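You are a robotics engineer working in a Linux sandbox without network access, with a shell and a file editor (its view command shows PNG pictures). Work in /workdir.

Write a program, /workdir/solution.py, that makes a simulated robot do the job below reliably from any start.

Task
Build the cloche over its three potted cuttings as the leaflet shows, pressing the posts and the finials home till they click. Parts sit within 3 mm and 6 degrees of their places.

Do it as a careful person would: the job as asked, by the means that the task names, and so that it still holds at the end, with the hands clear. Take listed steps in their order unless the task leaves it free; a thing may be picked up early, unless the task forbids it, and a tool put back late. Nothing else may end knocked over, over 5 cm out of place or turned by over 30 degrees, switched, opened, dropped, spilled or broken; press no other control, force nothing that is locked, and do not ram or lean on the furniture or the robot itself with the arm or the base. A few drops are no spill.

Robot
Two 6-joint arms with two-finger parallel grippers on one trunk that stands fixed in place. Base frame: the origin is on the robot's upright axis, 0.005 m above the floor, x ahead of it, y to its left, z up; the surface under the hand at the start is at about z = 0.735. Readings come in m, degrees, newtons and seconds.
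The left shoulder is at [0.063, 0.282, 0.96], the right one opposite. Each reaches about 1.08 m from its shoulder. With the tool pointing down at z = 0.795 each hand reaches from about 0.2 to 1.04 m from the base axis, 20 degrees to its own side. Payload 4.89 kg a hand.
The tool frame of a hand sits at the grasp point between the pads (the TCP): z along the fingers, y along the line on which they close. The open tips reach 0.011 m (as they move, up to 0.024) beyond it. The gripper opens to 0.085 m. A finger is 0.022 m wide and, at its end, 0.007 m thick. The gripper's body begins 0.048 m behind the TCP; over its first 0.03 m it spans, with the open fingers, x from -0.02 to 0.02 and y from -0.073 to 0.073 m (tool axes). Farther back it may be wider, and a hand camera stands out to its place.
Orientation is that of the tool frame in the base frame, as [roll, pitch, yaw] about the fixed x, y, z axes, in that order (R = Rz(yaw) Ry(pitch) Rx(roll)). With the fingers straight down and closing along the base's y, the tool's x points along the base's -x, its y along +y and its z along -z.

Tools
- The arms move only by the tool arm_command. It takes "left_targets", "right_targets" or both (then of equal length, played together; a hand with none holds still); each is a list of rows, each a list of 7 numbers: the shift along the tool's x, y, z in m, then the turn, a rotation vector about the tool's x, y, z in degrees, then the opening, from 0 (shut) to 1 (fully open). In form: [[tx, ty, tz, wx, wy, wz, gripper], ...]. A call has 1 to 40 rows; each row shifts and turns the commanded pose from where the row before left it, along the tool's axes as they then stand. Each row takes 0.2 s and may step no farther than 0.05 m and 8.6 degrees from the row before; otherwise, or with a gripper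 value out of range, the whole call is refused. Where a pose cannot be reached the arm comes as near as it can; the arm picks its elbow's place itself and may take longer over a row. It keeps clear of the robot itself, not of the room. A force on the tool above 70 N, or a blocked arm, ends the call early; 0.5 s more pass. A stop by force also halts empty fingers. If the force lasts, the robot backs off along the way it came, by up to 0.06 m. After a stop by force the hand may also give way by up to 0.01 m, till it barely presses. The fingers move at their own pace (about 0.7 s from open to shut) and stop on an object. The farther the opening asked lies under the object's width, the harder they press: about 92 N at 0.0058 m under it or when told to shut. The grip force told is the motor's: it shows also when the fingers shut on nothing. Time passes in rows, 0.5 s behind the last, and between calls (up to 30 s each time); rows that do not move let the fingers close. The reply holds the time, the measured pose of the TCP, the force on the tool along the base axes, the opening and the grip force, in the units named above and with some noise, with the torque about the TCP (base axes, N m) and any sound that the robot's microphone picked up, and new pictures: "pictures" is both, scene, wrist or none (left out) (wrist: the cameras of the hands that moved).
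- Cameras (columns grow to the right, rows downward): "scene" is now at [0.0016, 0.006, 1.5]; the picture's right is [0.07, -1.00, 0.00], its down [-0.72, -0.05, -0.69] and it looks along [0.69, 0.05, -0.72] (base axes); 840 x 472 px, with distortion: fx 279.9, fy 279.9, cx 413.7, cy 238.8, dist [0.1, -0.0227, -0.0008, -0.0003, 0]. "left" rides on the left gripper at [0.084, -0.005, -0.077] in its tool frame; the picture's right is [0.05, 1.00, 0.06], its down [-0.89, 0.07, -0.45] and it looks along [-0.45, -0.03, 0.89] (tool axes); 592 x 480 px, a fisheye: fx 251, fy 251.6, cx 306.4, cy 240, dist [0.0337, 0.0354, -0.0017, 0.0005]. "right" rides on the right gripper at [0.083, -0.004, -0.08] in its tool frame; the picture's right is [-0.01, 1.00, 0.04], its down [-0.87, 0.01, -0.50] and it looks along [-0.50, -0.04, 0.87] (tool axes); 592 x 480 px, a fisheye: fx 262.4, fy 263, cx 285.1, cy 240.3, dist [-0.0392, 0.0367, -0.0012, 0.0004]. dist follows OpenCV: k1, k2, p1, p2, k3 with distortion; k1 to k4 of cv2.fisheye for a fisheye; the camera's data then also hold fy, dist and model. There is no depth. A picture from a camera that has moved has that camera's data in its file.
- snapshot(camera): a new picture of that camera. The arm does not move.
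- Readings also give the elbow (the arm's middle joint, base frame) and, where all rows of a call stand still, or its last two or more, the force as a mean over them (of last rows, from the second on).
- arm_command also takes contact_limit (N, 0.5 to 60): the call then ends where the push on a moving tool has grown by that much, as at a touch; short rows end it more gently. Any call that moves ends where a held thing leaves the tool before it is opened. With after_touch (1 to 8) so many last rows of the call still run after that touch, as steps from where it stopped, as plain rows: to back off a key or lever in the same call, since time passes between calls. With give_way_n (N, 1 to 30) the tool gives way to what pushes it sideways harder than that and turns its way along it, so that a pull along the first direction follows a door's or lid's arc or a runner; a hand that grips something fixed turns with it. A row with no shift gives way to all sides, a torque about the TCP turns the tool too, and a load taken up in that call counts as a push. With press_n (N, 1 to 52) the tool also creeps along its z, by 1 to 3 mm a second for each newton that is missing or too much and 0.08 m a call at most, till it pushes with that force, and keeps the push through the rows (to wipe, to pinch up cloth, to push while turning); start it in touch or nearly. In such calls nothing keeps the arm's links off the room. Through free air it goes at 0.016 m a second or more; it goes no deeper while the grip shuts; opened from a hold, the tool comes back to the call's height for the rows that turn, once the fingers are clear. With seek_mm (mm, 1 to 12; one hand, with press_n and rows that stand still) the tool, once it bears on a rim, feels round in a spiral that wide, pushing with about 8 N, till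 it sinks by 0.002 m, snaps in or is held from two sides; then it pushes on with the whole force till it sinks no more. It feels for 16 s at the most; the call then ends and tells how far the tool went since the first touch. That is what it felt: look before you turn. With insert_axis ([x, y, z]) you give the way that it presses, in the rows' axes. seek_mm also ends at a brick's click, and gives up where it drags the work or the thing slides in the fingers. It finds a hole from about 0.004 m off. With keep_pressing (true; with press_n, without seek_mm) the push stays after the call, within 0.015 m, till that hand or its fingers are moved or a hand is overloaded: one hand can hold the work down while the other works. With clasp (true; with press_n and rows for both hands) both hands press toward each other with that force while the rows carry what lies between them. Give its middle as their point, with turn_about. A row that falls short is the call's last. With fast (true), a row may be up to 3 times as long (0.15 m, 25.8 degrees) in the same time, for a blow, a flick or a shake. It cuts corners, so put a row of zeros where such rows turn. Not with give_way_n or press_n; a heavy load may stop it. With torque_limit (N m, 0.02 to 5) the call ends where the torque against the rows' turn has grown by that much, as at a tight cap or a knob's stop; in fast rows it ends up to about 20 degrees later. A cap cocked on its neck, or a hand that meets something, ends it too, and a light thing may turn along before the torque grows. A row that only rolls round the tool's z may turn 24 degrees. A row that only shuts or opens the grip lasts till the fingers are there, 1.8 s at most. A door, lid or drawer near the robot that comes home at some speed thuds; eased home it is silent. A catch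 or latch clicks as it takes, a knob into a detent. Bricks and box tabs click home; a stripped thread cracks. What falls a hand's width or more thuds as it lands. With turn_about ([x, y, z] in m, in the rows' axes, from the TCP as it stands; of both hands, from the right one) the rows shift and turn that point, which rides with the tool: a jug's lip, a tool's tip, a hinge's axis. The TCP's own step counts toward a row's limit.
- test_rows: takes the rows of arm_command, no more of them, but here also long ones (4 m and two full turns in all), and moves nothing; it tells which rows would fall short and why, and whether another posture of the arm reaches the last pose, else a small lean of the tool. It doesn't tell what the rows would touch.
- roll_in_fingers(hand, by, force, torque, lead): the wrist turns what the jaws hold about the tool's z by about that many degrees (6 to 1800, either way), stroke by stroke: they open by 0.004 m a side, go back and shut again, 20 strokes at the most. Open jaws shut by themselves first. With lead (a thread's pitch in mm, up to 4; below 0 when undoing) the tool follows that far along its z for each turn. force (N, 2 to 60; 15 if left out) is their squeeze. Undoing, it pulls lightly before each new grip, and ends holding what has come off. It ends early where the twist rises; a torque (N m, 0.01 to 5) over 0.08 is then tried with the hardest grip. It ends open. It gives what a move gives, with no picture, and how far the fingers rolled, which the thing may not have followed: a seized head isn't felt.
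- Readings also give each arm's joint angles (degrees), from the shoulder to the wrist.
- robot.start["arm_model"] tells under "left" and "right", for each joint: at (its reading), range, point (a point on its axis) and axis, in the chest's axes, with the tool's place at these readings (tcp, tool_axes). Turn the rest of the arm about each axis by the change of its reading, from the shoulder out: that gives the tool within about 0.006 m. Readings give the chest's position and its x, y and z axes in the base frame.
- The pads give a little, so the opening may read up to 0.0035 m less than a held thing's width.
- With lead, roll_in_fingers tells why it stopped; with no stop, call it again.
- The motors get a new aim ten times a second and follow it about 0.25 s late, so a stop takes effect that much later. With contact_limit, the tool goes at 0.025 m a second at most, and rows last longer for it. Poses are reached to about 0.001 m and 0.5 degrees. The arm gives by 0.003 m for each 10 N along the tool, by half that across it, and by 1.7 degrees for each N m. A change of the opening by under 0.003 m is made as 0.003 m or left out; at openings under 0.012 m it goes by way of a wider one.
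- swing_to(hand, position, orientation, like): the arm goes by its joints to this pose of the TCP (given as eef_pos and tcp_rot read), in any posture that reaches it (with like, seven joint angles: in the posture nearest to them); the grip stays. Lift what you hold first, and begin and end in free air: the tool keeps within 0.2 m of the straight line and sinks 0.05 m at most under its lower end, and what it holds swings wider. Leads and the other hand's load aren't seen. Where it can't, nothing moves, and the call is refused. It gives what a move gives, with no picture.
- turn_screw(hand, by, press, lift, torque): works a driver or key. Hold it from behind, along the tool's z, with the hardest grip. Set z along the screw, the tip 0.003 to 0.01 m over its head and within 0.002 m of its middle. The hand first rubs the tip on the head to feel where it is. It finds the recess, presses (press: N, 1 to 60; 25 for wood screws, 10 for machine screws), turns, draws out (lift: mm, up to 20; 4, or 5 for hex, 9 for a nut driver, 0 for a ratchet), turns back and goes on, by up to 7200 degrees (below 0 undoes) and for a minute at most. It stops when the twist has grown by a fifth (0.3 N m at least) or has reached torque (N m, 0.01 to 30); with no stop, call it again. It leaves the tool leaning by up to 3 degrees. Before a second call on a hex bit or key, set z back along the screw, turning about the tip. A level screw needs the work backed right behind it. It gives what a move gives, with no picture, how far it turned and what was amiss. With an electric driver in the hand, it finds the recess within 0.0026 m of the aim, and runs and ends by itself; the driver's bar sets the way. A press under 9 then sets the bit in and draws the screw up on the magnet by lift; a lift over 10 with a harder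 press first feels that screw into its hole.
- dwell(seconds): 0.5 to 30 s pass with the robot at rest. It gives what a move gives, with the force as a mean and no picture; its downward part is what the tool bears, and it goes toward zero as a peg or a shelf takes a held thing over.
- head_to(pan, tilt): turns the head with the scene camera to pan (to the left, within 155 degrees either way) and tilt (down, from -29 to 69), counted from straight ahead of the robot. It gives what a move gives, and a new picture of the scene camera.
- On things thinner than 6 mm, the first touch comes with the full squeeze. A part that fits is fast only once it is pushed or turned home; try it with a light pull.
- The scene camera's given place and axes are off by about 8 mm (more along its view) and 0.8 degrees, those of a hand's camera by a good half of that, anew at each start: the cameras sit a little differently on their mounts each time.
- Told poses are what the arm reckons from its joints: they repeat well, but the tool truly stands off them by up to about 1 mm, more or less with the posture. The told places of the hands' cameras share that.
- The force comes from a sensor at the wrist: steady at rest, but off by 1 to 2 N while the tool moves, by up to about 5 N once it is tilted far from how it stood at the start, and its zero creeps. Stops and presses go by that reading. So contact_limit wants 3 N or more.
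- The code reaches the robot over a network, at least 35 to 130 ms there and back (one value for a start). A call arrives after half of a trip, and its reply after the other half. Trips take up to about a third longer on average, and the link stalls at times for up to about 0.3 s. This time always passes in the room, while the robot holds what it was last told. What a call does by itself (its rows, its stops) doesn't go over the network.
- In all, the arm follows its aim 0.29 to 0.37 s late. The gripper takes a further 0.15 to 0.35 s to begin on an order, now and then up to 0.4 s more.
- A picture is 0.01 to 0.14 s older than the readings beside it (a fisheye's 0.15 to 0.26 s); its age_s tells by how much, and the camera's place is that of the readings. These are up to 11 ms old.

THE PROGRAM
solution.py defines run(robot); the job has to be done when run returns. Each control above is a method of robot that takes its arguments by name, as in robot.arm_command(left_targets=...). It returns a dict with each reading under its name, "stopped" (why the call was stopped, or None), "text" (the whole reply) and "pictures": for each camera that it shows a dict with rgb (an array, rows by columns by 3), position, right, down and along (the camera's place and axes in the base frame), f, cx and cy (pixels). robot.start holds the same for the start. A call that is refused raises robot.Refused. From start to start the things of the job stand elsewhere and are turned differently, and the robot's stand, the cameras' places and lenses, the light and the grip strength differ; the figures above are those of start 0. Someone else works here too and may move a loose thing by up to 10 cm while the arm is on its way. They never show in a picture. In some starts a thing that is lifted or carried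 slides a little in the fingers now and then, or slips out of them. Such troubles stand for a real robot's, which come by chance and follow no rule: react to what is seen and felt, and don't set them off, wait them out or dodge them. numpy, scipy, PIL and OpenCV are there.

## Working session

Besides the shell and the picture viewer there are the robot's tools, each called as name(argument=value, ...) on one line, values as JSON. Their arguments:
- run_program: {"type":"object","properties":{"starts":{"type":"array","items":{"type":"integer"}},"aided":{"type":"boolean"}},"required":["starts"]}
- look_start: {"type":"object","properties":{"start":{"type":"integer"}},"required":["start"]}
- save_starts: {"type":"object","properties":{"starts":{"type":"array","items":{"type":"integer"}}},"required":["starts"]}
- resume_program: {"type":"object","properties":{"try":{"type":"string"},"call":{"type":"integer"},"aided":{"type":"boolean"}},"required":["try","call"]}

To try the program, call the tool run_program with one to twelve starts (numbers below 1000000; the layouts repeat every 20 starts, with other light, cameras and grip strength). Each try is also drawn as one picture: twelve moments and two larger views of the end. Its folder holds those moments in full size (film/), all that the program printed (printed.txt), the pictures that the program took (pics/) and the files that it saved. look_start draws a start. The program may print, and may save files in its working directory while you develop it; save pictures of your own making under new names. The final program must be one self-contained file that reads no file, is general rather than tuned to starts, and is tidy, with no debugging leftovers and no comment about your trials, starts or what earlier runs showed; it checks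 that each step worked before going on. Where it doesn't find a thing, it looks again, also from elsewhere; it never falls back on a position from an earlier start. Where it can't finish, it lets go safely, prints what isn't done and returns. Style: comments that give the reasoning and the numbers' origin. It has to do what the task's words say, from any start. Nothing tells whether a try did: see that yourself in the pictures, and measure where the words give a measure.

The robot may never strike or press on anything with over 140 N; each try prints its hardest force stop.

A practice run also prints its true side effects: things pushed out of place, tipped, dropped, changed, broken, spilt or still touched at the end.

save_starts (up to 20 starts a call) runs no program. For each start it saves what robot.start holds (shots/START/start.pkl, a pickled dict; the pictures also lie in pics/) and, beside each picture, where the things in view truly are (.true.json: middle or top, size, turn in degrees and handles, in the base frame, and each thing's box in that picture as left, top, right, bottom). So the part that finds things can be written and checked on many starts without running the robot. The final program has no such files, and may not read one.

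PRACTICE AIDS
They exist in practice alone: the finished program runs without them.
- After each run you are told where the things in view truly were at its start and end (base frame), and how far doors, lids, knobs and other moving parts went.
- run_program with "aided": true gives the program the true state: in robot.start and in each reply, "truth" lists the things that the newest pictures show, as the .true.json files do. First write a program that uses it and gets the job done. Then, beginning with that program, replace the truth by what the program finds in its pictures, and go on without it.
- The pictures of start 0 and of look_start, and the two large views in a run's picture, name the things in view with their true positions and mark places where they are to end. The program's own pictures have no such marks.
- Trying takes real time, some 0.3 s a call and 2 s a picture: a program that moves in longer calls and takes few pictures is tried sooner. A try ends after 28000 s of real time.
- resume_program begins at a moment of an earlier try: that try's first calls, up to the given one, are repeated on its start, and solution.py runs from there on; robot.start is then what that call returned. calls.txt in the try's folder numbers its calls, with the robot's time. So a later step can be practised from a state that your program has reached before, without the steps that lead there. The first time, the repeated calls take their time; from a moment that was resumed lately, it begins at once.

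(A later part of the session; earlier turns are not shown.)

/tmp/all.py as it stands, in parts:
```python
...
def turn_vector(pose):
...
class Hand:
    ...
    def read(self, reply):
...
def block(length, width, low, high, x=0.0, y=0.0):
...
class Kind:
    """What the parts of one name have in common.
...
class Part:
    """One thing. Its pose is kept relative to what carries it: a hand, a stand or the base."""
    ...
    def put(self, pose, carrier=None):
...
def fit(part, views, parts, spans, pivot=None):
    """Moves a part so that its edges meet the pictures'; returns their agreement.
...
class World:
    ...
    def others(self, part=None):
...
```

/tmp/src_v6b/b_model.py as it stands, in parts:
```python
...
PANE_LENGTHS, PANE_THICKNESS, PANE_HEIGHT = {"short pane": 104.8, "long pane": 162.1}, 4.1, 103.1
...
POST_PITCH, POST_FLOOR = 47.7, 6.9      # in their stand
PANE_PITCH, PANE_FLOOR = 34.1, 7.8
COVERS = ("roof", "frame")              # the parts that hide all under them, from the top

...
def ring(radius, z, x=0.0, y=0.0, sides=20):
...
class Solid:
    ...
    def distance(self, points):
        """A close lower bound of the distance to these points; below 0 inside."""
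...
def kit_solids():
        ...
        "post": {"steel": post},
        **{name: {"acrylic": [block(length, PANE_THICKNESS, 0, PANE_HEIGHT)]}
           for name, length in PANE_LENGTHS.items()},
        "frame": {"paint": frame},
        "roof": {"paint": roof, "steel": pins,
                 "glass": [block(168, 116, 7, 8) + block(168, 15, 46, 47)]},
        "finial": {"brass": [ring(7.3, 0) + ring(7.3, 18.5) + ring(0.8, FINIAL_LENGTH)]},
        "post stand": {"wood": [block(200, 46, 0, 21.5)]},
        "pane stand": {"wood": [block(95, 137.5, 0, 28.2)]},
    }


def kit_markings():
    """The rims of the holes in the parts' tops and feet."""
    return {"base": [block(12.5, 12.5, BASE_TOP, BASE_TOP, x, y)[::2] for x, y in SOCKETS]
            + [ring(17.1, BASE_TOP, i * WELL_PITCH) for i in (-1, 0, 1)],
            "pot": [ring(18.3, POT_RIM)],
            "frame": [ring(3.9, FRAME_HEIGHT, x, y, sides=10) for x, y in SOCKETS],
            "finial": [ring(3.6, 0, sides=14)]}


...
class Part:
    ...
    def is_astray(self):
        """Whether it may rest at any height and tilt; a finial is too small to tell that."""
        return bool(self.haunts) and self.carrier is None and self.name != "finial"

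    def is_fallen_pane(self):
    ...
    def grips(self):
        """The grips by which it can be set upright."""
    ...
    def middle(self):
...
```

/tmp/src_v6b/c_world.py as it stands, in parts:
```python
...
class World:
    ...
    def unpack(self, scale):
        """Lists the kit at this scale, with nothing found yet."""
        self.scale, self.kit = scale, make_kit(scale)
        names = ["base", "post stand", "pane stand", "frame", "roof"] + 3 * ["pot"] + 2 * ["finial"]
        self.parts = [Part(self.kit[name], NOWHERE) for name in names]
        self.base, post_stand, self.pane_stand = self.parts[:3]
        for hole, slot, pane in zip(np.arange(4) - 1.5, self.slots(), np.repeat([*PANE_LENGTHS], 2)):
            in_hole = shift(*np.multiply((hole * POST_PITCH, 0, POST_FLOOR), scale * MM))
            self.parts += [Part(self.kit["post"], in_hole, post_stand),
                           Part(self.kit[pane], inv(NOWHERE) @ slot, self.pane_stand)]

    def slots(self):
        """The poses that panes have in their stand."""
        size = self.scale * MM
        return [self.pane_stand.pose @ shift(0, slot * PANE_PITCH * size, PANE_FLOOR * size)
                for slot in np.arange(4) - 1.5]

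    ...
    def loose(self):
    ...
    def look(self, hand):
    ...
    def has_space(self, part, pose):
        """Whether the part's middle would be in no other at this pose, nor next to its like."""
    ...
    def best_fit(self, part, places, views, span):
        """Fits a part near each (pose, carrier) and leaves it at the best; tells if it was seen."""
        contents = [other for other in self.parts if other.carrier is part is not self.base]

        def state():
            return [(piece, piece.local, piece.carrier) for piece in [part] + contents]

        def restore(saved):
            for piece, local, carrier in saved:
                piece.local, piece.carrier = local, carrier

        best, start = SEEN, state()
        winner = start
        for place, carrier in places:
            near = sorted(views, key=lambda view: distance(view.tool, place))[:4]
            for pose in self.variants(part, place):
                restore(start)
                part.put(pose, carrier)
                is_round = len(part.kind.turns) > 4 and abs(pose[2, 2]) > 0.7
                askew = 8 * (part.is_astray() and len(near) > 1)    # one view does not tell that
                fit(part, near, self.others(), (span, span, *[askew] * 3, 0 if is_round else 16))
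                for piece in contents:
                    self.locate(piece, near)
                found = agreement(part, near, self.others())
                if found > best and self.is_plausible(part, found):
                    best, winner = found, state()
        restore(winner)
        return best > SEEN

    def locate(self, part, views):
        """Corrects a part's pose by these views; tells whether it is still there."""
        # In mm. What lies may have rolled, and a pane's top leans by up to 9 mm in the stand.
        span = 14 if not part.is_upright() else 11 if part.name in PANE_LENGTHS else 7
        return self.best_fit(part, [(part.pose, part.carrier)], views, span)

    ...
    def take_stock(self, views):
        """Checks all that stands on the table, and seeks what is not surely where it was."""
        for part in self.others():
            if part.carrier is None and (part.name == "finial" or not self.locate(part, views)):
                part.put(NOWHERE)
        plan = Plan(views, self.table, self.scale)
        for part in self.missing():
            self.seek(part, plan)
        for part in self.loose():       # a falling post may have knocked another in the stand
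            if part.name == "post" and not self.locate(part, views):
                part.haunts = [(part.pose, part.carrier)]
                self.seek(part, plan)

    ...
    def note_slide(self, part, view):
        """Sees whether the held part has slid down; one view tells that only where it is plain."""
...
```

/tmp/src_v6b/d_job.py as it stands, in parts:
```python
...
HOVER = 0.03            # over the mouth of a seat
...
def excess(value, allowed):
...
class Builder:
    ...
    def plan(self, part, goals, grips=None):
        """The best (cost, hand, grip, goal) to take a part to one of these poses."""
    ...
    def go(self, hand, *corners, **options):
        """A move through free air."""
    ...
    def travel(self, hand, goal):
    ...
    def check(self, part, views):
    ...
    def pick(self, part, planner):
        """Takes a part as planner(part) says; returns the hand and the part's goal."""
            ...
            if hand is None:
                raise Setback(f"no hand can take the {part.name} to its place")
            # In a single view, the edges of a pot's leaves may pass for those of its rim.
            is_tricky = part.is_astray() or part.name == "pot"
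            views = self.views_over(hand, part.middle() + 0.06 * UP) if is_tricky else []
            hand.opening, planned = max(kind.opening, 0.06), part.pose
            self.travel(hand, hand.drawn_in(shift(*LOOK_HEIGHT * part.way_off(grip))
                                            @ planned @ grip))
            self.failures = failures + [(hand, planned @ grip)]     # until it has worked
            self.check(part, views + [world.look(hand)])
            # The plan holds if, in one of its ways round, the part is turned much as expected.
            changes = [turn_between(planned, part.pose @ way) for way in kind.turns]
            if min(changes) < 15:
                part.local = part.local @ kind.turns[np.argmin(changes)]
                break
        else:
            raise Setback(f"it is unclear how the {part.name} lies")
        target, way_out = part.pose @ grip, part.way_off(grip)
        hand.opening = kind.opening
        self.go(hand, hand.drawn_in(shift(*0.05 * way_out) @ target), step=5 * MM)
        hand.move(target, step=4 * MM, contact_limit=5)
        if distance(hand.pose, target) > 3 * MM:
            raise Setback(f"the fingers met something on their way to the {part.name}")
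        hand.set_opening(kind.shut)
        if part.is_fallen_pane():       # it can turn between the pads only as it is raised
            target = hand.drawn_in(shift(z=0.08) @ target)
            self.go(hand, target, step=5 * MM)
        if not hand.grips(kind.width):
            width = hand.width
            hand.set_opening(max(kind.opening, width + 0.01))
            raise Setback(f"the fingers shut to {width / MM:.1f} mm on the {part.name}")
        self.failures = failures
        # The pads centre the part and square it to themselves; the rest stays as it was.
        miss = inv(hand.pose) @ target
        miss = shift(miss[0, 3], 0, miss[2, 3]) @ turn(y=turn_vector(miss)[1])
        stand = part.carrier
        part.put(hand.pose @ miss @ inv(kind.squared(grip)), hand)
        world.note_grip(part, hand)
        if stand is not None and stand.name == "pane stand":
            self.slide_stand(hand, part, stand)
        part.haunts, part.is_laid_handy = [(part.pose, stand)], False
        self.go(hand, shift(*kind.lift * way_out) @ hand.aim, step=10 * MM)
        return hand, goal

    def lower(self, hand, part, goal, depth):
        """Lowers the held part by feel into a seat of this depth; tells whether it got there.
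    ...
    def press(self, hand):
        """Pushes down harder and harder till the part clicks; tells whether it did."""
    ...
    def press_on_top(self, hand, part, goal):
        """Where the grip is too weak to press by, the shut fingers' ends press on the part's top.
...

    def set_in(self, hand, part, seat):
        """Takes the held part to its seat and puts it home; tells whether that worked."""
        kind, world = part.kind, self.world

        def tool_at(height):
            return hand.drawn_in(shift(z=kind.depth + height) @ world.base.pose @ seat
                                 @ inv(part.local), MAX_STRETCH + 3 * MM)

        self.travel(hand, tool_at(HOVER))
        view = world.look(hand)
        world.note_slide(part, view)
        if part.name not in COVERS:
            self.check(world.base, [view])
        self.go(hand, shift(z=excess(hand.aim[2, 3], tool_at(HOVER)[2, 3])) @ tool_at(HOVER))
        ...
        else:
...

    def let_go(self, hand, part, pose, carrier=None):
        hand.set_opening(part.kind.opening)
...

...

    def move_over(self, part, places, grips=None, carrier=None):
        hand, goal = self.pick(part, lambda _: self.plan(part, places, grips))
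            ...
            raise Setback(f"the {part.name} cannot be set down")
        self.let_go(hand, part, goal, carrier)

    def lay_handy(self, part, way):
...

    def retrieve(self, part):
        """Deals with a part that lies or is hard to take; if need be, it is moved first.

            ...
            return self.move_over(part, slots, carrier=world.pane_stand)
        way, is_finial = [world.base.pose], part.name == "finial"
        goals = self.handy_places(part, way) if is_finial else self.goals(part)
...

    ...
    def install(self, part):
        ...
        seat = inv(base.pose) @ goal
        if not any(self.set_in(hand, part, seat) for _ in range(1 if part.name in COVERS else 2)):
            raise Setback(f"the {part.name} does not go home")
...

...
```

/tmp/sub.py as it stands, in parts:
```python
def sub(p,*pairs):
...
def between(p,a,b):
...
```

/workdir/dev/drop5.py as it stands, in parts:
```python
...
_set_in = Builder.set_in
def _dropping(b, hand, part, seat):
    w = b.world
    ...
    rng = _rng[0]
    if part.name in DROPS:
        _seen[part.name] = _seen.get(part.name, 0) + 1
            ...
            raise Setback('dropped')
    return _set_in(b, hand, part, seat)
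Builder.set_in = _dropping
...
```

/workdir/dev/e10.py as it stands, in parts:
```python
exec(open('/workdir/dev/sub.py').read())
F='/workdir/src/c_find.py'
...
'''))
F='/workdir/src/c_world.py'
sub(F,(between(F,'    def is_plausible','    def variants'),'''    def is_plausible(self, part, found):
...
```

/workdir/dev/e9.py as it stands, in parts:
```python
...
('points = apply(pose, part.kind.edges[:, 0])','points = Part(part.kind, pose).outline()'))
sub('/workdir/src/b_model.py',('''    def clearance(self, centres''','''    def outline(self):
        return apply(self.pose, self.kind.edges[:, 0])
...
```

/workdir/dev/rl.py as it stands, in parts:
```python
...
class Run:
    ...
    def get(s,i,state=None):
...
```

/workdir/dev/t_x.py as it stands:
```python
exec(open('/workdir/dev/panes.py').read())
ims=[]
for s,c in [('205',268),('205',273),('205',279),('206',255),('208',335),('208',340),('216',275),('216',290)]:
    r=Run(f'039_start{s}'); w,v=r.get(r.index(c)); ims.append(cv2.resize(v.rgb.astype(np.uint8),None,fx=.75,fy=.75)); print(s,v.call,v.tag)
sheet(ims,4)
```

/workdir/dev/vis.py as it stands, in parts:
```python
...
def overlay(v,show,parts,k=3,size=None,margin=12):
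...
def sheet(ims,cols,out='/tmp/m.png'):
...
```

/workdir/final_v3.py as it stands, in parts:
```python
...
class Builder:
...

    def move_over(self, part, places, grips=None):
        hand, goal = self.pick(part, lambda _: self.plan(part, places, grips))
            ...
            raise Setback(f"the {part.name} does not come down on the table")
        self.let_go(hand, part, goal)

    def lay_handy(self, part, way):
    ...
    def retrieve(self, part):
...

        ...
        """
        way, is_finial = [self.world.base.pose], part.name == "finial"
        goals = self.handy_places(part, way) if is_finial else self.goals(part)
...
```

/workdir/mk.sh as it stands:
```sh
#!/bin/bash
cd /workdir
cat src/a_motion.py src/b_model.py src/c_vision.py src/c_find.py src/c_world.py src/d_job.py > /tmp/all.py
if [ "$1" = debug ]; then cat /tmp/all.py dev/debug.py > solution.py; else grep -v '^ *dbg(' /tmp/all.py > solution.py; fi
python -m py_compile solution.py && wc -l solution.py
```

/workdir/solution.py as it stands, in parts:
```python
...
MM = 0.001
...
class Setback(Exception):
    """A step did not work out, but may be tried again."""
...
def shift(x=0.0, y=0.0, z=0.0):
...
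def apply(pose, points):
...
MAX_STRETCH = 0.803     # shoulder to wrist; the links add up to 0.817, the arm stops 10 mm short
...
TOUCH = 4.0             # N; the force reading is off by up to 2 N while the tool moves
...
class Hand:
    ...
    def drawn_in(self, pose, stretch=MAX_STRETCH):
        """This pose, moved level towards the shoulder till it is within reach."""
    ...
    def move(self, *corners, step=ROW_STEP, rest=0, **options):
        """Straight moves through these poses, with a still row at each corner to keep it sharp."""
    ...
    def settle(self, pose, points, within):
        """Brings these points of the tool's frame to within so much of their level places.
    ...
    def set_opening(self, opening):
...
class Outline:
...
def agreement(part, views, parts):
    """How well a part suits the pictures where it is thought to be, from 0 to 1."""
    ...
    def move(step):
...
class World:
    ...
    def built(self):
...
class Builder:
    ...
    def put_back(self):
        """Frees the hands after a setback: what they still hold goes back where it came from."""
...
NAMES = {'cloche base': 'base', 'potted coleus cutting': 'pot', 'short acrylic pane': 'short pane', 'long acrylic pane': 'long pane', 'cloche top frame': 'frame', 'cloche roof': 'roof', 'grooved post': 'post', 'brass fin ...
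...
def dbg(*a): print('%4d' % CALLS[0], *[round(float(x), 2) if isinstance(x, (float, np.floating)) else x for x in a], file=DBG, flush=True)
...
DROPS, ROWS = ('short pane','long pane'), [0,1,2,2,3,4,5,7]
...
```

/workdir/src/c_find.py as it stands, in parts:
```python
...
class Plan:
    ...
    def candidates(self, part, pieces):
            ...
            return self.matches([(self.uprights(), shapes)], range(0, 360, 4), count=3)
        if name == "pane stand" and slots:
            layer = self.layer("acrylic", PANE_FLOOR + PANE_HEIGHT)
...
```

View /tmp/m.png

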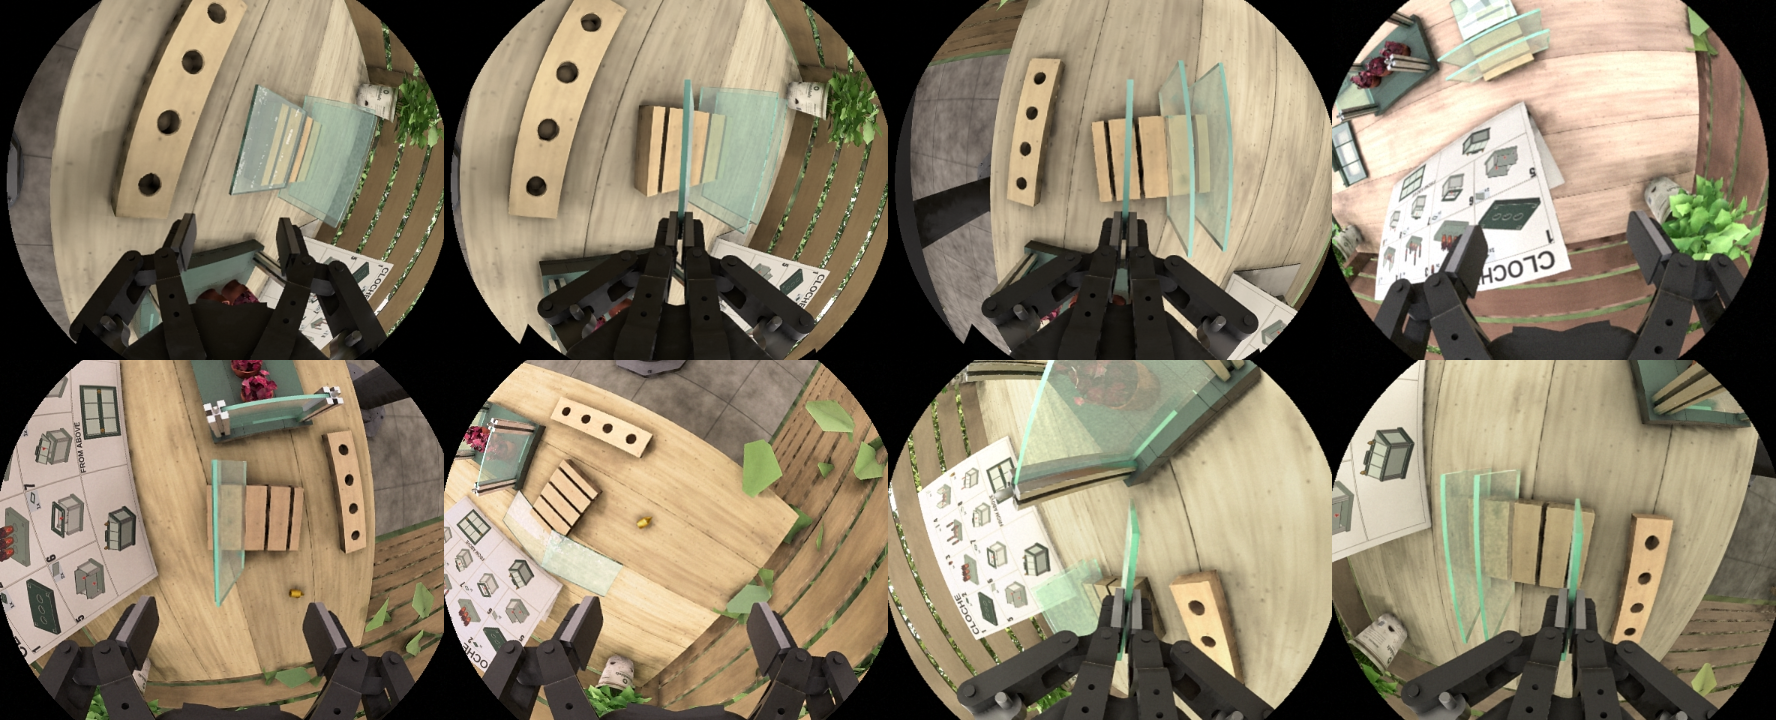

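```bash
cd /workdir && export OMP_NUM_THREADS=1 && cat > dev/t_slot.py <<'E'
exec(open('/workdir/dev/panes.py').read())
km=kit_markings; ims=[]
S=[]
for s in ('201','202','203','205','208','213','216'):
    r=Run(f'039_start{s}'); I=[i for i,l in enumerate(r.L) if l['tag'] in('pick','lower') and l['call']>200]; n=0
    for i in I[::-1]:
        w,v=r.get(i)
        if norm((v.tool-w.pane_stand.pose)[:2,3])<0.08 and n<2: S.append((s,w,v,w.pane_stand.pose)); n+=1
def test(pitch,width,show=False):
    global kit_markings
    kit_markings=lambda:{**km(),'pane stand':[block(95,width,28.2,28.2,y=(i-1.5)*pitch)[::2] for i in range(4)] if width else []}
    A=[]
    for s,w,v,P in S:
        st=w.pane_stand; st.kind=Kind('pane stand',w.scale); st.put(P); others=[Part(p.kind,p.pose) for p in w.others(st)]
        A.append(fit(st,[v],others+[st],(9,9,0,0,0,8)))
        if show: ims.append(overlay(v,[st],others+[st],size=300,margin=10)); print(s,(st.pose-P)[:2,3]*1e3,turn_vector(inv(P)@st.pose)[2].round(1),round(A[-1],2))
    return np.mean(A).round(3)
print(test(34.1,0))
for width in (4.5,5,5.5,6,6.5): print(width,[test(p,width) for p in (33.7,34.1,34.5)])
test(34.1,5.5,True); sheet(ims,5)
E
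python dev/t_slot.py
```

```text
0.617
4.5 [np.float64(0.494), np.float64(0.529), np.float64(0.543)]
5 [np.float64(0.503), np.float64(0.55), np.float64(0.583)]
5.5 [np.float64(0.503), np.float64(0.559), np.float64(0.607)]
6 [np.float64(0.505), np.float64(0.556), np.float64(0.603)]
6.5 [np.float64(0.504), np.float64(0.547), np.float64(0.571)]
201 [-0.54  0.27] 0.1 0.66
201 [-0.61  0.06] 0.1 0.64
202 [0.89 0.27] 0.3 0.36
202 [-0.46  0.29] 0.0 0.63
203 [ 0.14 -0.38] -0.2 0.55
203 [-0.23 -0.66] 0.0 0.49
205 [ 3.98 -5.97] 2.7 0.33
205 [ 3.61 -5.85] 2.4 0.33
208 [-0.15  0.08] -0.1 0.71
208 [-0.17  0.55] -0.1 0.73
213 [0.02 0.31] 0.2 0.65
213 [-0.37  0.42] -0.0 0.66
216 [-0.58  1.31] -0.2 0.49
216 [-0.84  0.14] 0.4 0.59
```

View /tmp/m.png

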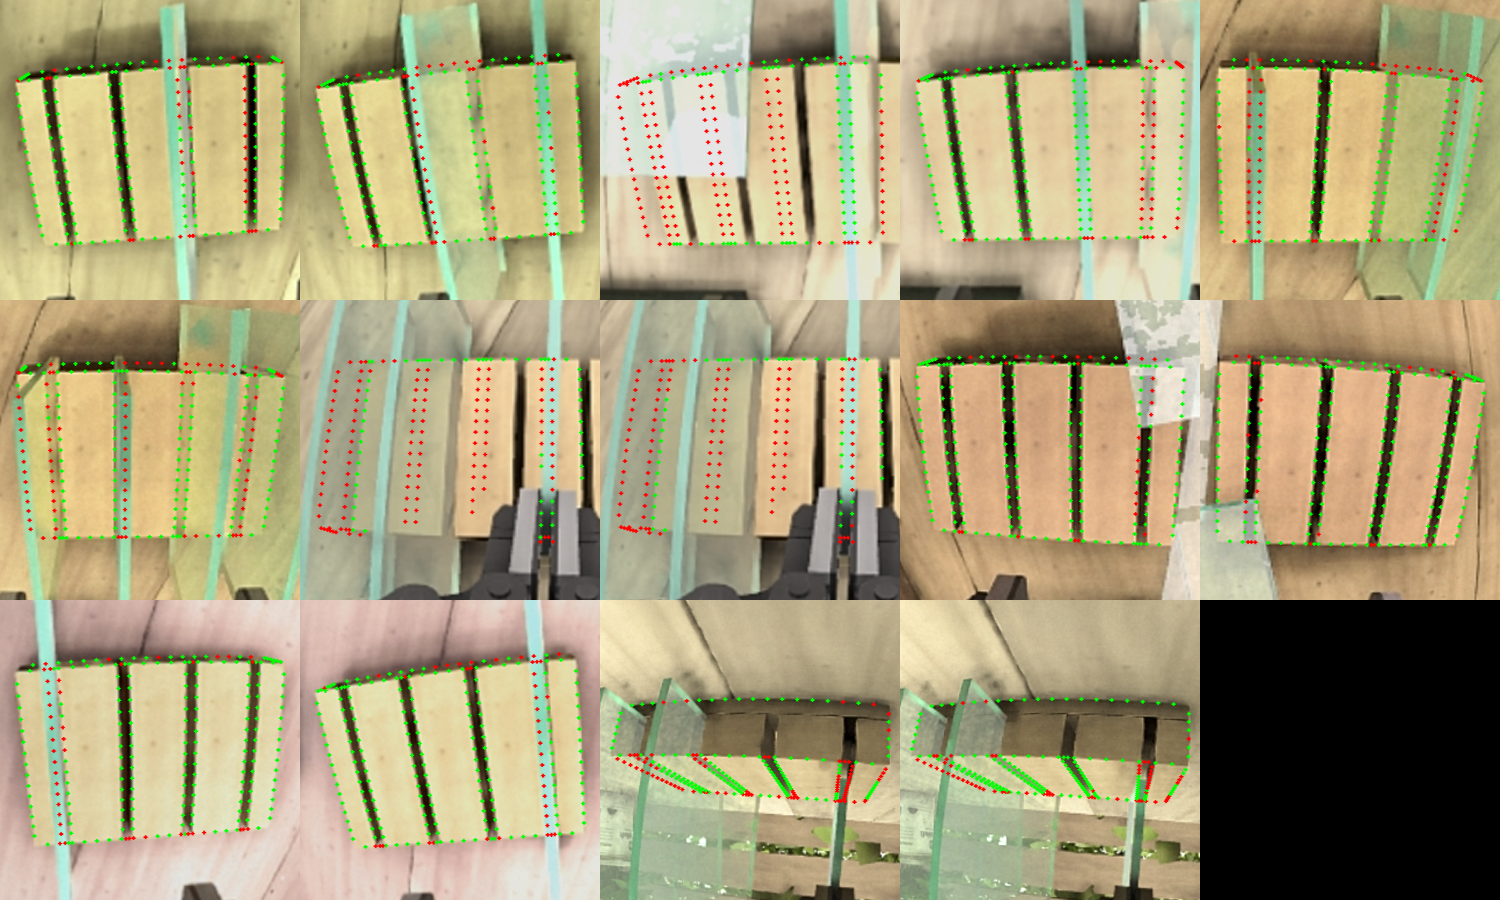

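```bash
cd /workdir && export OMP_NUM_THREADS=1 && cat > dev/e11.py <<'E'
exec(open('/workdir/dev/sub.py').read())
sub('/workdir/src/b_model.py',
('PANE_PITCH, PANE_FLOOR = 34.1, 7.8\n','PANE_PITCH, PANE_FLOOR, PANE_STAND_TOP = 34.4, 7.8, 28.2\nROW = np.arange(4) - 1.5                # a stand\'s places, in pitches\n'),
('block(95, 137.5, 0, 28.2)','block(95, 4 * PANE_PITCH, 0, PANE_STAND_TOP)'),
('''            "finial": [ring(3.6, 0, sides=14)]}''','''            "finial": [ring(3.6, 0, sides=14)],
            "pane stand": [block(95, 5.7, PANE_STAND_TOP, 0, y=y)[::2] for y in ROW * PANE_PITCH]}'''),
('''        """Whether it may rest at any height and tilt; a finial is too small to tell that."""
        return bool(self.haunts) and self.carrier is None and self.name != "finial"
''','''        """Whether it may rest at any height and tilt; a finial is too small to tell that."""
        return bool(self.haunts) and self.name != "finial"
'''))
F='/workdir/src/c_world.py'
sub(F,('zip(np.arange(4) - 1.5, self.slots()','zip(ROW, self.slots()'),('for slot in np.arange(4) - 1.5]','for slot in ROW]'),
('''                askew = 8 * (part.is_astray() and len(near) > 1)    # one view does not tell that
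''','''                # One view does not tell a height or a tilt, and in its seat a part has to be home.
                askew = 8 * (part.is_astray() and len(near) > 1 and carrier is not self.base)
'''),
('''                    self.locate(piece, near)
''','''                    self.locate(piece, near)
                if part is self.pane_stand:
                    self.fit_slots(contents, near)
'''),
('''    def locate(self, part, views):''','''    def fit_slots(self, panes, views):
        """Fits the stand alone, under these panes; they may lean, and so mislead about it."""
        poses = [pane.pose for pane in panes]
        fit(self.pane_stand, views, [part for part in self.others() if part not in panes],
            (11, 11, 0, 0, 0, 3))
        for pane, pose in zip(panes, poses):
            pane.put(pose, self.pane_stand)

    def locate(self, part, views):'''),
('''        for part in self.loose():       # a falling post may have knocked another in the stand
            if part.name == "post" and not self.locate(part, views):
''','''        for part in self.loose():       # a falling part may have knocked another in its stand
            if part.carrier is not None and not self.locate(part, views):
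'''))
F='/workdir/src/d_job.py'
sub(F,(between(F,'        hand.set_opening(kind.shut)\n        if part.is_fallen_pane()','        self.failures = failures\n'),
'''        hand.set_opening(kind.shut)
        raised = shift(z=0.08 * part.is_fallen_pane())
        if part.is_fallen_pane():       # it can turn between the pads only as it is raised
            target = hand.drawn_in(raised @ target)
            self.go(hand, target, step=5 * MM)
        if not hand.grips(kind.width):
            width = hand.width
            hand.move(inv(raised) @ hand.aim, step=4 * MM, contact_limit=TOUCH)
            hand.set_opening(max(kind.opening, width + 0.01))
            raise Setback(f"the fingers shut to {width / MM:.1f} mm on the {part.name}")
'''),
('part.haunts, part.is_laid_handy = [(part.pose, stand)], False','part.haunts, part.is_laid_handy = [(inv(raised) @ part.pose, stand)], False'),
(between(F,'    def set_in','    def let_go'),'''    def set_in(self, hand, part, holder, seat):
        """Puts the held part home in a seat of the base or a stand; tells whether that worked."""
        kind, world = part.kind, self.world
        depth = kind.depth if holder is world.base else kind.lift

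        def tool_at(height):
            return hand.drawn_in(shift(z=depth + height) @ holder.pose @ seat @ inv(part.local),
                                 MAX_STRETCH + 3 * MM)

        self.travel(hand, tool_at(HOVER))
        view = world.look(hand)
        world.note_slide(part, view)
        if part.name not in COVERS:
            self.check(holder, [view])
        self.go(hand, shift(z=excess(hand.aim[2, 3], tool_at(HOVER)[2, 3])) @ tool_at(HOVER))
        if hand.move(tool_at(3 * MM), step=4 * MM, contact_limit=TOUCH):
            self.go(hand, shift(z=4 * MM) @ hand.aim)
        else:
            hand.settle(tool_at(3 * MM), apply(part.local, kind.feet), kind.play)
        hand.sounds.clear()
        goal = holder.pose @ seat
        part.haunts[1:] = [(goal, None if kind.clicks else holder)]
        return (self.lower(hand, part, goal, depth)
                and (not kind.clicks or self.press(hand) or self.press_on_top(hand, part, goal)))

'''),
('def move_over(self, part, places, grips=None, carrier=None):','def move_over(self, part, places, grips=None):'),
('        self.let_go(hand, part, goal, carrier)\n','        self.let_go(hand, part, goal)\n'),
(between(F,'    def retrieve','        way, is_finial = '),'''    def rack(self, pane):
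        """Stands a fallen pane in a free slot, on whichever edge suits the grip."""
        world, kind, stand = self.world, pane.kind, self.world.pane_stand
        slots = [slot @ way @ end for slot in world.slots() if world.has_space(pane, slot)
                 for way in kind.turns for end in (shift(), kind.upside_down)]
        hand, goal = self.pick(pane, lambda _: self.plan(pane, slots))
        if goal[2, 2] < 0:
            pane.local, goal = pane.local @ kind.upside_down, goal @ kind.upside_down
        slot = inv(stand.pose) @ goal
        if not any(self.set_in(hand, pane, stand, slot) for _ in range(2)):
            raise Setback(f"the {pane.name} does not go into its stand")
        self.let_go(hand, pane, stand.pose @ slot, stand)

    def retrieve(self, part):
        """Deals with a part that lies or is hard to take; if need be, it is moved first.

        A post or a pot goes straight into its seat. A pane is stood in its stand and a finial
        on the table, since only a grip from above can put them home.
        """
        if part.name in PANE_LENGTHS:
            return self.rack(part)
'''),('way, is_finial = [world.base.pose]','way, is_finial = [self.world.base.pose]'),
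('''        if not any(self.set_in(hand, part, seat) for _ in range(1 if part.name in COVERS else 2)):''',
'''        attempts = 1 if part.name in COVERS else 2
        if not any(self.set_in(hand, part, base, seat) for _ in range(attempts)):'''))
sub('/workdir/dev/drop5.py',('def _dropping(b, hand, part, seat):','def _dropping(b, hand, part, holder, seat):'),('    if part.name in DROPS:','    if part.name in DROPS and holder is w.base:'),('_set_in(b, hand, part, seat)','_set_in(b, hand, part, holder, seat)'))
E
python dev/e11.py && ./mk.sh debug && cp final_v3.py solution.py && cat > dev/t_stock2.py <<'E'
exec(open('/workdir/dev/panes.py').read())
for d in sys.argv[2:][int(sys.argv[1])::2]:
    r=Run(d); V=[r.get(i,21)[1] for i in range(8)]; w=r.get(21)[0]; b=w.base.pose; w.unpack(w.scale); w.base.put(b); t0=time.time(); w.take_stock(V); T=sum((v.truth for v in V),[]); o=[]; worst=0
    for p in w.parts:
        C=[t for t in T if NAMES.get(t['name'])==p.name]
        if C: worst=max(worst,min(norm(t['centre']-p.middle()) for t in C)*1e3)
    ag=lambda p:agreement(p,sorted(V,key=lambda v:distance(v.tool,p.pose))[:4],w.others())
    c=np.unique([t['centre'] for t in T if 'pane' in t['name']],axis=0).mean(0)
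    print(d[-12:],'worst %.0f'%worst,'stand',apply(inv(w.pane_stand.pose),c)[:2]*1e3,'%.2f'%ag(w.pane_stand),'panes',np.array([ag(p) for p in w.parts if p.name in PANE_LENGTHS]),[p.name for p in w.parts if p.haunts],'%.0fs'%(time.time()-t0),flush=True)
E
D=$(ls -d runs/03[6-8]_* | sed 's#^#/workdir/#'); echo $D | wc -w; (python dev/t_stock2.py 0 $D > /tmp/o0 2>&1 & python dev/t_stock2.py 1 $D > /tmp/o1 2>&1; wait; cat /tmp/o0 /tmp/o1)
```

```text
2032 solution.py
23
036_start200 worst 2 stand [-0.16  0.76] 0.66 panes [0.73 0.71 0.64 0.6 ] [] 44s
036_start202 worst 2 stand [-0.23 -0.48] 0.63 panes [0.65 0.65 0.65 0.64] [] 42s
036_start205 worst 1 stand [ 0.04 -0.15] 0.69 panes [0.75 0.71 0.68 0.66] [] 41s
036_start208 worst 1 stand [-0.07 -1.  ] 0.70 panes [0.78 0.67 0.73 0.72] [] 41s
036_start211 worst 1 stand [1.79 0.38] 0.72 panes [0.71 0.73 0.73 0.76] [] 40s
037_start220 worst 2 stand [-0.28  0.6 ] 0.67 panes [0.7  0.69 0.67 0.6 ] [] 42s
037_start222 worst 2 stand [0.15 0.28] 0.71 panes [0.76 0.76 0.72 0.69] [] 45s
037_start226 worst 1 stand [-0.1   0.01] 0.65 panes [0.72 0.72 0.65 0.65] [] 50s
037_start231 worst 1 stand [2.42 0.73] 0.68 panes [0.71 0.7  0.72 0.71] [] 44s
038_start240 worst 2 stand [ 0.88 -0.49] 0.57 panes [0.59 0.59 0.52 0.51] [] 50s
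038_start243 worst 2 stand [-0.31  0.17] 0.62 panes [0.65 0.7  0.62 0.61] [] 41s
038_start254 worst 2 stand [ 0.56 -0.39] 0.63 panes [0.6  0.6  0.62 0.62] [] 49s
036_start201 worst 1 stand [ 0.08 -0.73] 0.69 panes [0.76 0.79 0.74 0.75] [] 39s
036_start203 worst 3 stand [-0.52  0.06] 0.75 panes [0.78 0.76 0.79 0.76] [] 42s
036_start206 worst 2 stand [0.29 0.49] 0.64 panes [0.7  0.73 0.66 0.68] [] 41s
036_start209 worst 2 stand [-0.15  0.36] 0.54 panes [0.54 0.53 0.56 0.5 ] [] 41s
036_start213 worst 2 stand [-0.57 -0.53] 0.60 panes [0.61 0.58 0.54 0.57] [] 44s
037_start221 worst 2 stand [0.3  0.13] 0.58 panes [0.63 0.66 0.61 0.58] [] 35s
037_start225 worst 1 stand [0.52 0.1 ] 0.55 panes [0.62 0.53 0.56 0.55] [] 43s
037_start227 worst 1 stand [ 0.02 -0.15] 0.73 panes [0.79 0.75 0.73 0.74] [] 47s
037_start232 worst 2 stand [-0.29  0.07] 0.66 panes [0.69 0.7  0.65 0.67] [] 48s
038_start242 worst 2 stand [-0.55  0.34] 0.59 panes [0.63 0.63 0.57 0.56] [] 47s
038_start247 worst 2 stand [-0.53 -0.48] 0.70 panes [0.78 0.73 0.7  0.7 ] [] 47s
```

```bash
cd /workdir && ./mk.sh debug && (echo "DROPS, ROWS = ('short pane','long pane'), [1,2,2,3,3,4,5,7]"; cat dev/drop5.py) >> solution.py && cat >> solution.py <<'E'
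STEPS = STEPS[:4]
Builder.finish = lambda b: (b.put_back(), print('built', len(b.world.built())))
E
cat > dev/sumpane.sh <<'E'
for d in /workdir/runs/$1_start${2:-*}; do echo "== $d"; awk '/DROP/{f=1} f' $d/dbg.txt | grep -v "stock \(base\|post\|frame\|roof\|pot\|finial\|pane stand\)" | grep -v "as much as was asked" | grep -v "stock.*pane.*tilt [0-5]$" | grep -v "  bear\|locate base\|dragged\|SETBACK dropped\|thud\|FALLEN.*tilt [0-5]$\|\(held\|locate\).*tilt 0$\|grip.*lean [01]$\|touch.* -\?0\.\|STAND" | cut -c1-125 | head -${3:-30}; done
E
```

```text
2032 solution.py
```

run_program(starts=[202,203,205,208,216,210], aided=true)

```text
start 202: the program ran to its end; ended at 765 s after 394 calls; force stops 0; side effects: none; picture: runs/040_start202/film.png
truly, at the start (base frame, m): cloche base middle [0.69, 0.075, 0.746], turned -70.0 degrees; potted coleus cutting middle [0.527, 0.167, 0.777], turned 39.0 degrees; potted coleus cutting middle [0.815, 0.055, 0.777], turned -98.0 degrees; potted coleus cutting middle [0.517, 0.091, 0.777], turned -38.0 degrees; short acrylic pane middle [0.667, 0.284, 0.794], turned 109.0 degrees; short acrylic pane middle [0.7, 0.296, 0.794], turned 109.0 degrees; long acrylic pane middle [0.733, 0.307, 0.794], turned 109.0 degrees; long acrylic pane middle [0.766, 0.318, 0.794], turned 109.0 degrees; cloche top frame middle [0.643, -0.184, 0.74], turned -81.0 degrees; cloche roof middle [0.84, -0.138, 0.773], turned -95.0 degrees; grooved post middle [0.509, 0.387, 0.807], turned 41.0 degrees; grooved post middle [0.51, 0.339, 0.807], turned -1.0 degrees; grooved post middle [0.512, 0.29, 0.807], turned -85.0 degrees; grooved post middle [0.513, 0.242, 0.807], turned -47.0 degrees; brass finial middle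 [0.784, -0.329, 0.741], turned -61.0 degrees; brass finial middle [0.634, -0.392, 0.741], turned 85.0 degrees
truly, at the end (base frame, m): cloche base middle [0.69, 0.075, 0.746], turned -70.0 degrees; potted coleus cutting middle [0.691, 0.075, 0.784], turned 74.0 degrees; potted coleus cutting middle [0.672, 0.123, 0.784], turned -138.0 degrees; potted coleus cutting middle [0.708, 0.028, 0.784], turned -169.0 degrees; short acrylic pane middle [0.66, 0.157, 0.811], turned -160.0 degrees; short acrylic pane middle [0.72, -0.007, 0.811], turned -160.0 degrees; long acrylic pane middle [0.745, 0.095, 0.811], turned 110.0 degrees; long acrylic pane middle [0.635, 0.056, 0.811], turned 110.0 degrees; cloche top frame middle [0.643, -0.184, 0.74], turned -81.0 degrees; cloche roof middle [0.84, -0.138, 0.773], turned -95.0 degrees; grooved post middle [0.665, -0.027, 0.81], turned 20.0 degrees; grooved post middle [0.606, 0.137, 0.81], turned -70.0 degrees; grooved post middle [0.775, 0.013, 0.81], turned 20.0 degrees; grooved post middle [0.715, 0.177, 0.81], turned -70.0 degrees; brass finial middle [0.784, -0.329, 0.741], turned -61.0 degrees; brass finial middle [0.634, -0.392, 0.741], turned 85.0 degrees
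Setback: dropped.
Setback: dropped.
built 11

start 203: the program ran to its end; ended at 777 s after 407 calls; force stops 0; side effects: none; picture: runs/040_start203/film.png
truly, at the start (base frame, m): cloche base middle [0.702, 0.115, 0.749], turned -87.0 degrees; potted coleus cutting middle [0.513, 0.02, 0.779], turned -155.0 degrees; potted coleus cutting middle [0.485, 0.122, 0.779], turned -5.0 degrees; potted coleus cutting middle [0.491, -0.345, 0.779], turned 63.0 degrees; short acrylic pane middle [0.562, 0.32, 0.797], turned 118.0 degrees; short acrylic pane middle [0.593, 0.337, 0.797], turned 118.0 degrees; long acrylic pane middle [0.624, 0.354, 0.797], turned 118.0 degrees; long acrylic pane middle [0.655, 0.37, 0.797], turned 118.0 degrees; cloche top frame middle [0.535, -0.168, 0.743], turned -92.0 degrees; cloche roof middle [0.706, -0.213, 0.776], turned -106.0 degrees; grooved post middle [0.419, 0.384, 0.81], turned -47.0 degrees; grooved post middle [0.429, 0.336, 0.81], turned -134.0 degrees; grooved post middle [0.439, 0.288, 0.81], turned 82.0 degrees; grooved post middle [0.449, 0.24, 0.81], turned -116.0 degrees; brass finial middle [0.437, -0.21, 0.744], turned -108.0 degrees; brass finial middle [0.587, -0.323, 0.744], turned -16.0 degrees
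truly, at the end (base frame, m): cloche base middle [0.703, 0.114, 0.749], turned -87.0 degrees; potted coleus cutting middle [0.699, 0.164, 0.787], turned 178.0 degrees; potted coleus cutting middle [0.707, 0.064, 0.787], turned -76.0 degrees; potted coleus cutting middle [0.703, 0.114, 0.787], turned 36.0 degrees; short acrylic pane middle [0.698, 0.201, 0.814], turned -177.0 degrees; short acrylic pane middle [0.707, 0.026, 0.815], turned 130.0 degrees; long acrylic pane middle [0.645, 0.11, 0.814], turned 93.0 degrees; long acrylic pane middle [0.762, 0.116, 0.814], turned 93.0 degrees; cloche top frame middle [0.535, -0.168, 0.743], turned -92.0 degrees; cloche roof middle [0.706, -0.213, 0.776], turned -106.0 degrees; grooved post middle [0.756, 0.205, 0.813], turned 4.0 degrees; grooved post middle [0.767, 0.029, 0.813], turned -177.0 degrees; grooved post middle [0.639, 0.198, 0.813], turned -87.0 degrees; grooved post middle [0.65, 0.022, 0.813], turned -87.0 degrees; brass finial middle [0.437, -0.21, 0.744], turned -108.0 degrees; brass finial middle [0.587, -0.323, 0.744], turned -16.0 degrees
Setback: dropped.
Setback: dropped.
built 11

start 205: the program ran to its end; ended at 963 s after 445 calls; force stops 0; side effects: none; picture: runs/040_start205/film.png
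truly, at the start (base frame, m): cloche base middle [0.651, 0.129, 0.751], turned 4.0 degrees; potted coleus cutting middle [0.484, 0.111, 0.782], turned -85.0 degrees; potted coleus cutting middle [0.839, 0.043, 0.782], turned 114.0 degrees; potted coleus cutting middle [0.672, -0.04, 0.782], turned 47.0 degrees; short acrylic pane middle [0.668, 0.364, 0.799], turned 100.0 degrees; short acrylic pane middle [0.702, 0.37, 0.799], turned 100.0 degrees; long acrylic pane middle [0.737, 0.376, 0.799], turned 100.0 degrees; long acrylic pane middle [0.772, 0.382, 0.799], turned 100.0 degrees; cloche top frame middle [0.556, -0.173, 0.745], turned -88.0 degrees; cloche roof middle [0.817, -0.202, 0.778], turned 100.0 degrees; grooved post middle [0.533, 0.444, 0.813], turned 113.0 degrees; grooved post middle [0.533, 0.395, 0.813], turned -38.0 degrees; grooved post middle [0.532, 0.346, 0.813], turned -165.0 degrees; grooved post middle [0.532, 0.298, 0.813], turned 34.0 degrees; brass finial middle [0.559, -0.35, 0.746], turned -28.0 degrees; brass finial middle [0.658, -0.122, 0.746], turned -146.0 degrees
truly, at the end (base frame, m): cloche base middle [0.651, 0.129, 0.751], turned 4.0 degrees; potted coleus cutting middle [0.602, 0.125, 0.789], turned -81.0 degrees; potted coleus cutting middle [0.702, 0.133, 0.789], turned 133.0 degrees; potted coleus cutting middle [0.652, 0.13, 0.789], turned 51.0 degrees; short acrylic pane middle [0.563, 0.124, 0.817], turned 94.0 degrees; short acrylic pane middle [0.706, 0.371, 0.799], turned 100.0 degrees; long acrylic pane middle [0.737, 0.376, 0.799], turned 100.0 degrees; long acrylic pane middle [0.772, 0.382, 0.799], turned 100.0 degrees; cloche top frame middle [0.556, -0.173, 0.745], turned -88.0 degrees; cloche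 roof middle [0.817, -0.202, 0.778], turned 100.0 degrees; grooved post middle [0.568, 0.065, 0.816], turned -176.0 degrees; grooved post middle [0.743, 0.077, 0.816], turned -86.0 degrees; grooved post middle [0.735, 0.194, 0.816], turned -86.0 degrees; grooved post middle [0.56, 0.182, 0.816], turned 4.0 degrees; brass finial middle [0.559, -0.35, 0.746], turned -28.0 degrees; brass finial middle [0.658, -0.122, 0.746], turned -146.0 degrees
Setback: dropped.
Setback: no hand can take the short pane to its place.
Setback: no hand can take the short pane to its place.
Setback: no hand can take the short pane to its place.
Setback: no hand can take the short pane to its place.
Setback: no hand can take the short pane to its place.
Setback: no hand can take the short pane to its place.
Setback: no hand can take the short pane to its place.
Setback: no hand can take the short pane to its place.
Setback: no hand can take the short pane to its place.
Giving up: no hand can take the short pane to its place.
built 8

start 208: the program ran to its end; ended at 1447 s after 670 calls; force stops 0; side effects: none; picture: runs/040_start208/film.png
truly, at the start (base frame, m): cloche base middle [0.703, 0.064, 0.762], turned -95.0 degrees; potted coleus cutting middle [0.71, 0.484, 0.792], turned -76.0 degrees; potted coleus cutting middle [0.567, 0.004, 0.792], turned -133.0 degrees; potted coleus cutting middle [0.583, -0.35, 0.792], turned -106.0 degrees; short acrylic pane middle [0.716, 0.3, 0.809], turned 71.0 degrees; short acrylic pane middle [0.749, 0.288, 0.809], turned 71.0 degrees; long acrylic pane middle [0.781, 0.277, 0.809], turned 71.0 degrees; long acrylic pane middle [0.814, 0.265, 0.809], turned 71.0 degrees; cloche top frame middle [0.599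, -0.197, 0.756], turned -104.0 degrees; cloche roof middle [0.776, -0.264, 0.788], turned 44.0 degrees; grooved post middle [0.603, 0.365, 0.823], turned -137.0 degrees; grooved post middle [0.601, 0.317, 0.823], turned 125.0 degrees; grooved post middle [0.599, 0.268, 0.823], turned 178.0 degrees; grooved post middle [0.596, 0.22, 0.823], turned 55.0 degrees; brass finial middle [0.519, -0.327, 0.757], turned 80.0 degrees; brass finial middle [0.843, 0.031, 0.757], turned -163.0 degrees
truly, at the end (base frame, m): cloche base middle [0.703, 0.064, 0.762], turned -95.0 degrees; potted coleus cutting middle [0.707, 0.114, 0.8], turned -171.0 degrees; potted coleus cutting middle [0.703, 0.064, 0.8], turned 132.0 degrees; potted coleus cutting middle [0.698, 0.013, 0.8], turned 145.0 degrees; short acrylic pane middle [0.71, 0.151, 0.827], turned -5.0 degrees; short acrylic pane middle [0.696, -0.023, 0.828], turned 145.0 degrees; long acrylic pane middle [0.761, 0.059, 0.827], turned -95.0 degrees; long acrylic pane middle [0.937, 0.41, 0.751], turned 118.0 degrees; cloche top frame middle [0.599, -0.197, 0.756], turned -104.0 degrees; cloche roof middle [0.776, -0.264, 0.788], turned 44.0 degrees; grooved post middle [0.768, 0.146, 0.826], turned 85.0 degrees; grooved post middle [0.754, -0.028, 0.826], turned 175.0 degrees; grooved post middle [0.652, 0.155, 0.826], turned -95.0 degrees; grooved post middle [0.638, -0.018, 0.826], turned 85.0 degrees; brass finial middle [0.519, -0.327, 0.757], turned 80.0 degrees; brass finial middle [0.73, 0.449, 0.757], turned 59.0 degrees
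Setback: dropped.
Setback: the short pane does not go home.
Setback: dropped.
Setback: the long pane is not to be seen.
Setback: no hand can take the long pane to its place.
Setback: no hand can take the long pane to its place.
Setback: no hand can take the long pane to its place.
Setback: no hand can take the long pane to its place.
Setback: no hand can take the long pane to its place.
Setback: no hand can take the long pane to its place.
Setback: no hand can take the long pane to its place.
Giving up: no hand can take the long pane to its place.
built 10

start 216: the program ran to its end; ended at 1235 s after 540 calls; force stops 0; side effects: none; picture: runs/040_start216/film.png
truly, at the start (base frame, m): cloche base middle [0.793, 0.09, 0.745], turned -75.0 degrees; potted coleus cutting middle [0.641, 0.138, 0.775], turned -178.0 degrees; potted coleus cutting middle [0.887, -0.068, 0.775], turned -8.0 degrees; potted coleus cutting middle [0.624, 0.027, 0.775], turned -41.0 degrees; short acrylic pane middle [0.848, 0.332, 0.791], turned 93.0 degrees; short acrylic pane middle [0.882, 0.334, 0.791], turned 93.0 degrees; long acrylic pane middle [0.916, 0.336, 0.791], turned 93.0 degrees; long acrylic pane middle [0.95, 0.338, 0.791], turned 93.0 degrees; cloche top frame middle [0.673, -0.185, 0.739], turned -98.0 degrees; cloche roof middle [0.882, -0.226, 0.771], turned 105.0 degrees; grooved post middle [0.731, 0.46, 0.805], turned 29.0 degrees; grooved post middle [0.737, 0.413, 0.805], turned 86.0 degrees; grooved post middle [0.742, 0.366, 0.805], turned 17.0 degrees; grooved post middle [0.747, 0.319, 0.805], turned -152.0 degrees; brass finial middle [0.737, -0.33, 0.74], turned -137.0 degrees; brass finial middle [0.677, -0.318, 0.74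], turned -82.0 degrees
truly, at the end (base frame, m): cloche base middle [0.736, 0.072, 0.745], turned -74.0 degrees; potted coleus cutting middle [0.736, 0.072, 0.782], turned 92.0 degrees; potted coleus cutting middle [0.722, 0.119, 0.782], turned 68.0 degrees; potted coleus cutting middle [0.75, 0.024, 0.782], turned -145.0 degrees; short acrylic pane middle [0.76, -0.01, 0.809], turned 16.0 degrees; short acrylic pane middle [0.713, 0.154, 0.809], turned 16.0 degrees; long acrylic pane middle [0.909, 0.356, 0.791], turned 93.0 degrees; long acrylic pane middle [0.681, 0.056, 0.809], turned 106.0 degrees; cloche top frame middle [0.673, -0.185, 0.739], turned -98.0 degrees; cloche roof middle [0.882, -0.226, 0.771], turned 105.0 degrees; grooved post middle [0.704, -0.025, 0.808], turned 16.0 degrees; grooved post middle [0.658, 0.139, 0.808], turned 16.0 degrees; grooved post middle [0.767, 0.17, 0.808], turned 106.0 degrees; grooved post middle [0.814, 0.006, 0.808], turned -164.0 degrees; brass finial middle [0.737, -0.33, 0.74], turned -137.0 degrees; brass finial middle [0.677, -0.318, 0.74], turned -82.0 degrees
Setback: dropped.
Setback: dropped.
Setback: the long pane is not to be seen.
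Setback: the long pane is not to be seen.
Setback: the long pane is not to be seen.
Setback: the long pane is not to be seen.
Setback: the long pane is not to be seen.
Setback: the long pane is not to be seen.
Setback: the long pane is not to be seen.
Setback: the long pane is not to be seen.
Setback: the long pane is not to be seen.
Giving up: the long pane is not to be seen.
built 10

start 210: the program ran to its end; ended at 1216 s after 544 calls; force stops 0; side effects: none; picture: runs/040_start210/film.png
truly, at the start (base frame, m): cloche base middle [0.795, 0.021, 0.744], turned 98.0 degrees; potted coleus cutting middle [0.583, 0.101, 0.775], turned 119.0 degrees; potted coleus cutting middle [0.59, -0.084, 0.775], turned -66.0 degrees; potted coleus cutting middle [0.576, 0.016, 0.775], turned 131.0 degrees; short acrylic pane middle [0.774, 0.269, 0.792], turned 79.0 degrees; short acrylic pane middle [0.809, 0.262, 0.792], turned 79.0 degrees; long acrylic pane middle [0.843, 0.255, 0.792], turned 79.0 degrees; long acrylic pane middle [0.878, 0.248, 0.792], turned 79.0 degrees; cloche top frame middle [0.624, -0.236, 0.738], turned -85.0 degrees; cloche roof middle [0.84, -0.227, 0.771], turned 161.0 degrees; grooved post middle [0.591, 0.344, 0.806], turned -173.0 degrees; grooved post middle [0.591, 0.295, 0.806], turned 164.0 degrees; grooved post middle [0.591, 0.246, 0.806], turned -67.0 degrees; grooved post middle [0.591, 0.197, 0.806], turned 110.0 degrees; brass finial middle [0.779, -0.447, 0.739], turned -155.0 degrees; brass finial middle [0.634, -0.382, 0.739], turned 126.0 degrees
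truly, at the end (base frame, m): cloche base middle [0.74, 0.043, 0.744], turned 99.0 degrees; potted coleus cutting middle [0.733, 0.094, 0.783], turned -22.0 degrees; potted coleus cutting middle [0.741, 0.043, 0.783], turned -117.0 degrees; potted coleus cutting middle [0.748, -0.007, 0.783], turned -7.0 degrees; short acrylic pane middle [0.725, 0.131, 0.81], turned 9.0 degrees; short acrylic pane middle [0.755, -0.044, 0.81], turned 9.0 degrees; long acrylic pane middle [0.797, 0.052, 0.81], turned 99.0 degrees; long acrylic pane middle [0.681, 0.033, 0.81], turned -81.0 degrees; cloche top frame middle [0.624, -0.236, 0.738], turned -85.0 degrees; cloche roof middle [0.84, -0.227, 0.771], turned 161.0 degrees; grooved post middle [0.667, 0.121, 0.809], turned -80.0 degrees; grooved post middle [0.783, 0.14, 0.809], turned 100.0 degrees; grooved post middle [0.812, -0.035, 0.809], turned -80.0 degrees; grooved post middle [0.696, -0.054, 0.809], turned 99.0 degrees; brass finial middle [0.779, -0.447, 0.739], turned -155.0 degrees; brass finial middle [0.634, -0.382, 0.739], turned 126.0 degrees
Setback: dropped.
Setback: no hand can take the short pane to its place.
Setback: no hand can take the short pane to its place.
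Setback: no hand can take the short pane to its place.
Setback: the fingers shut to 0.0 mm on the short pane.
Setback: the long pane is not where it was.
Setback: dropped.
built 11
```

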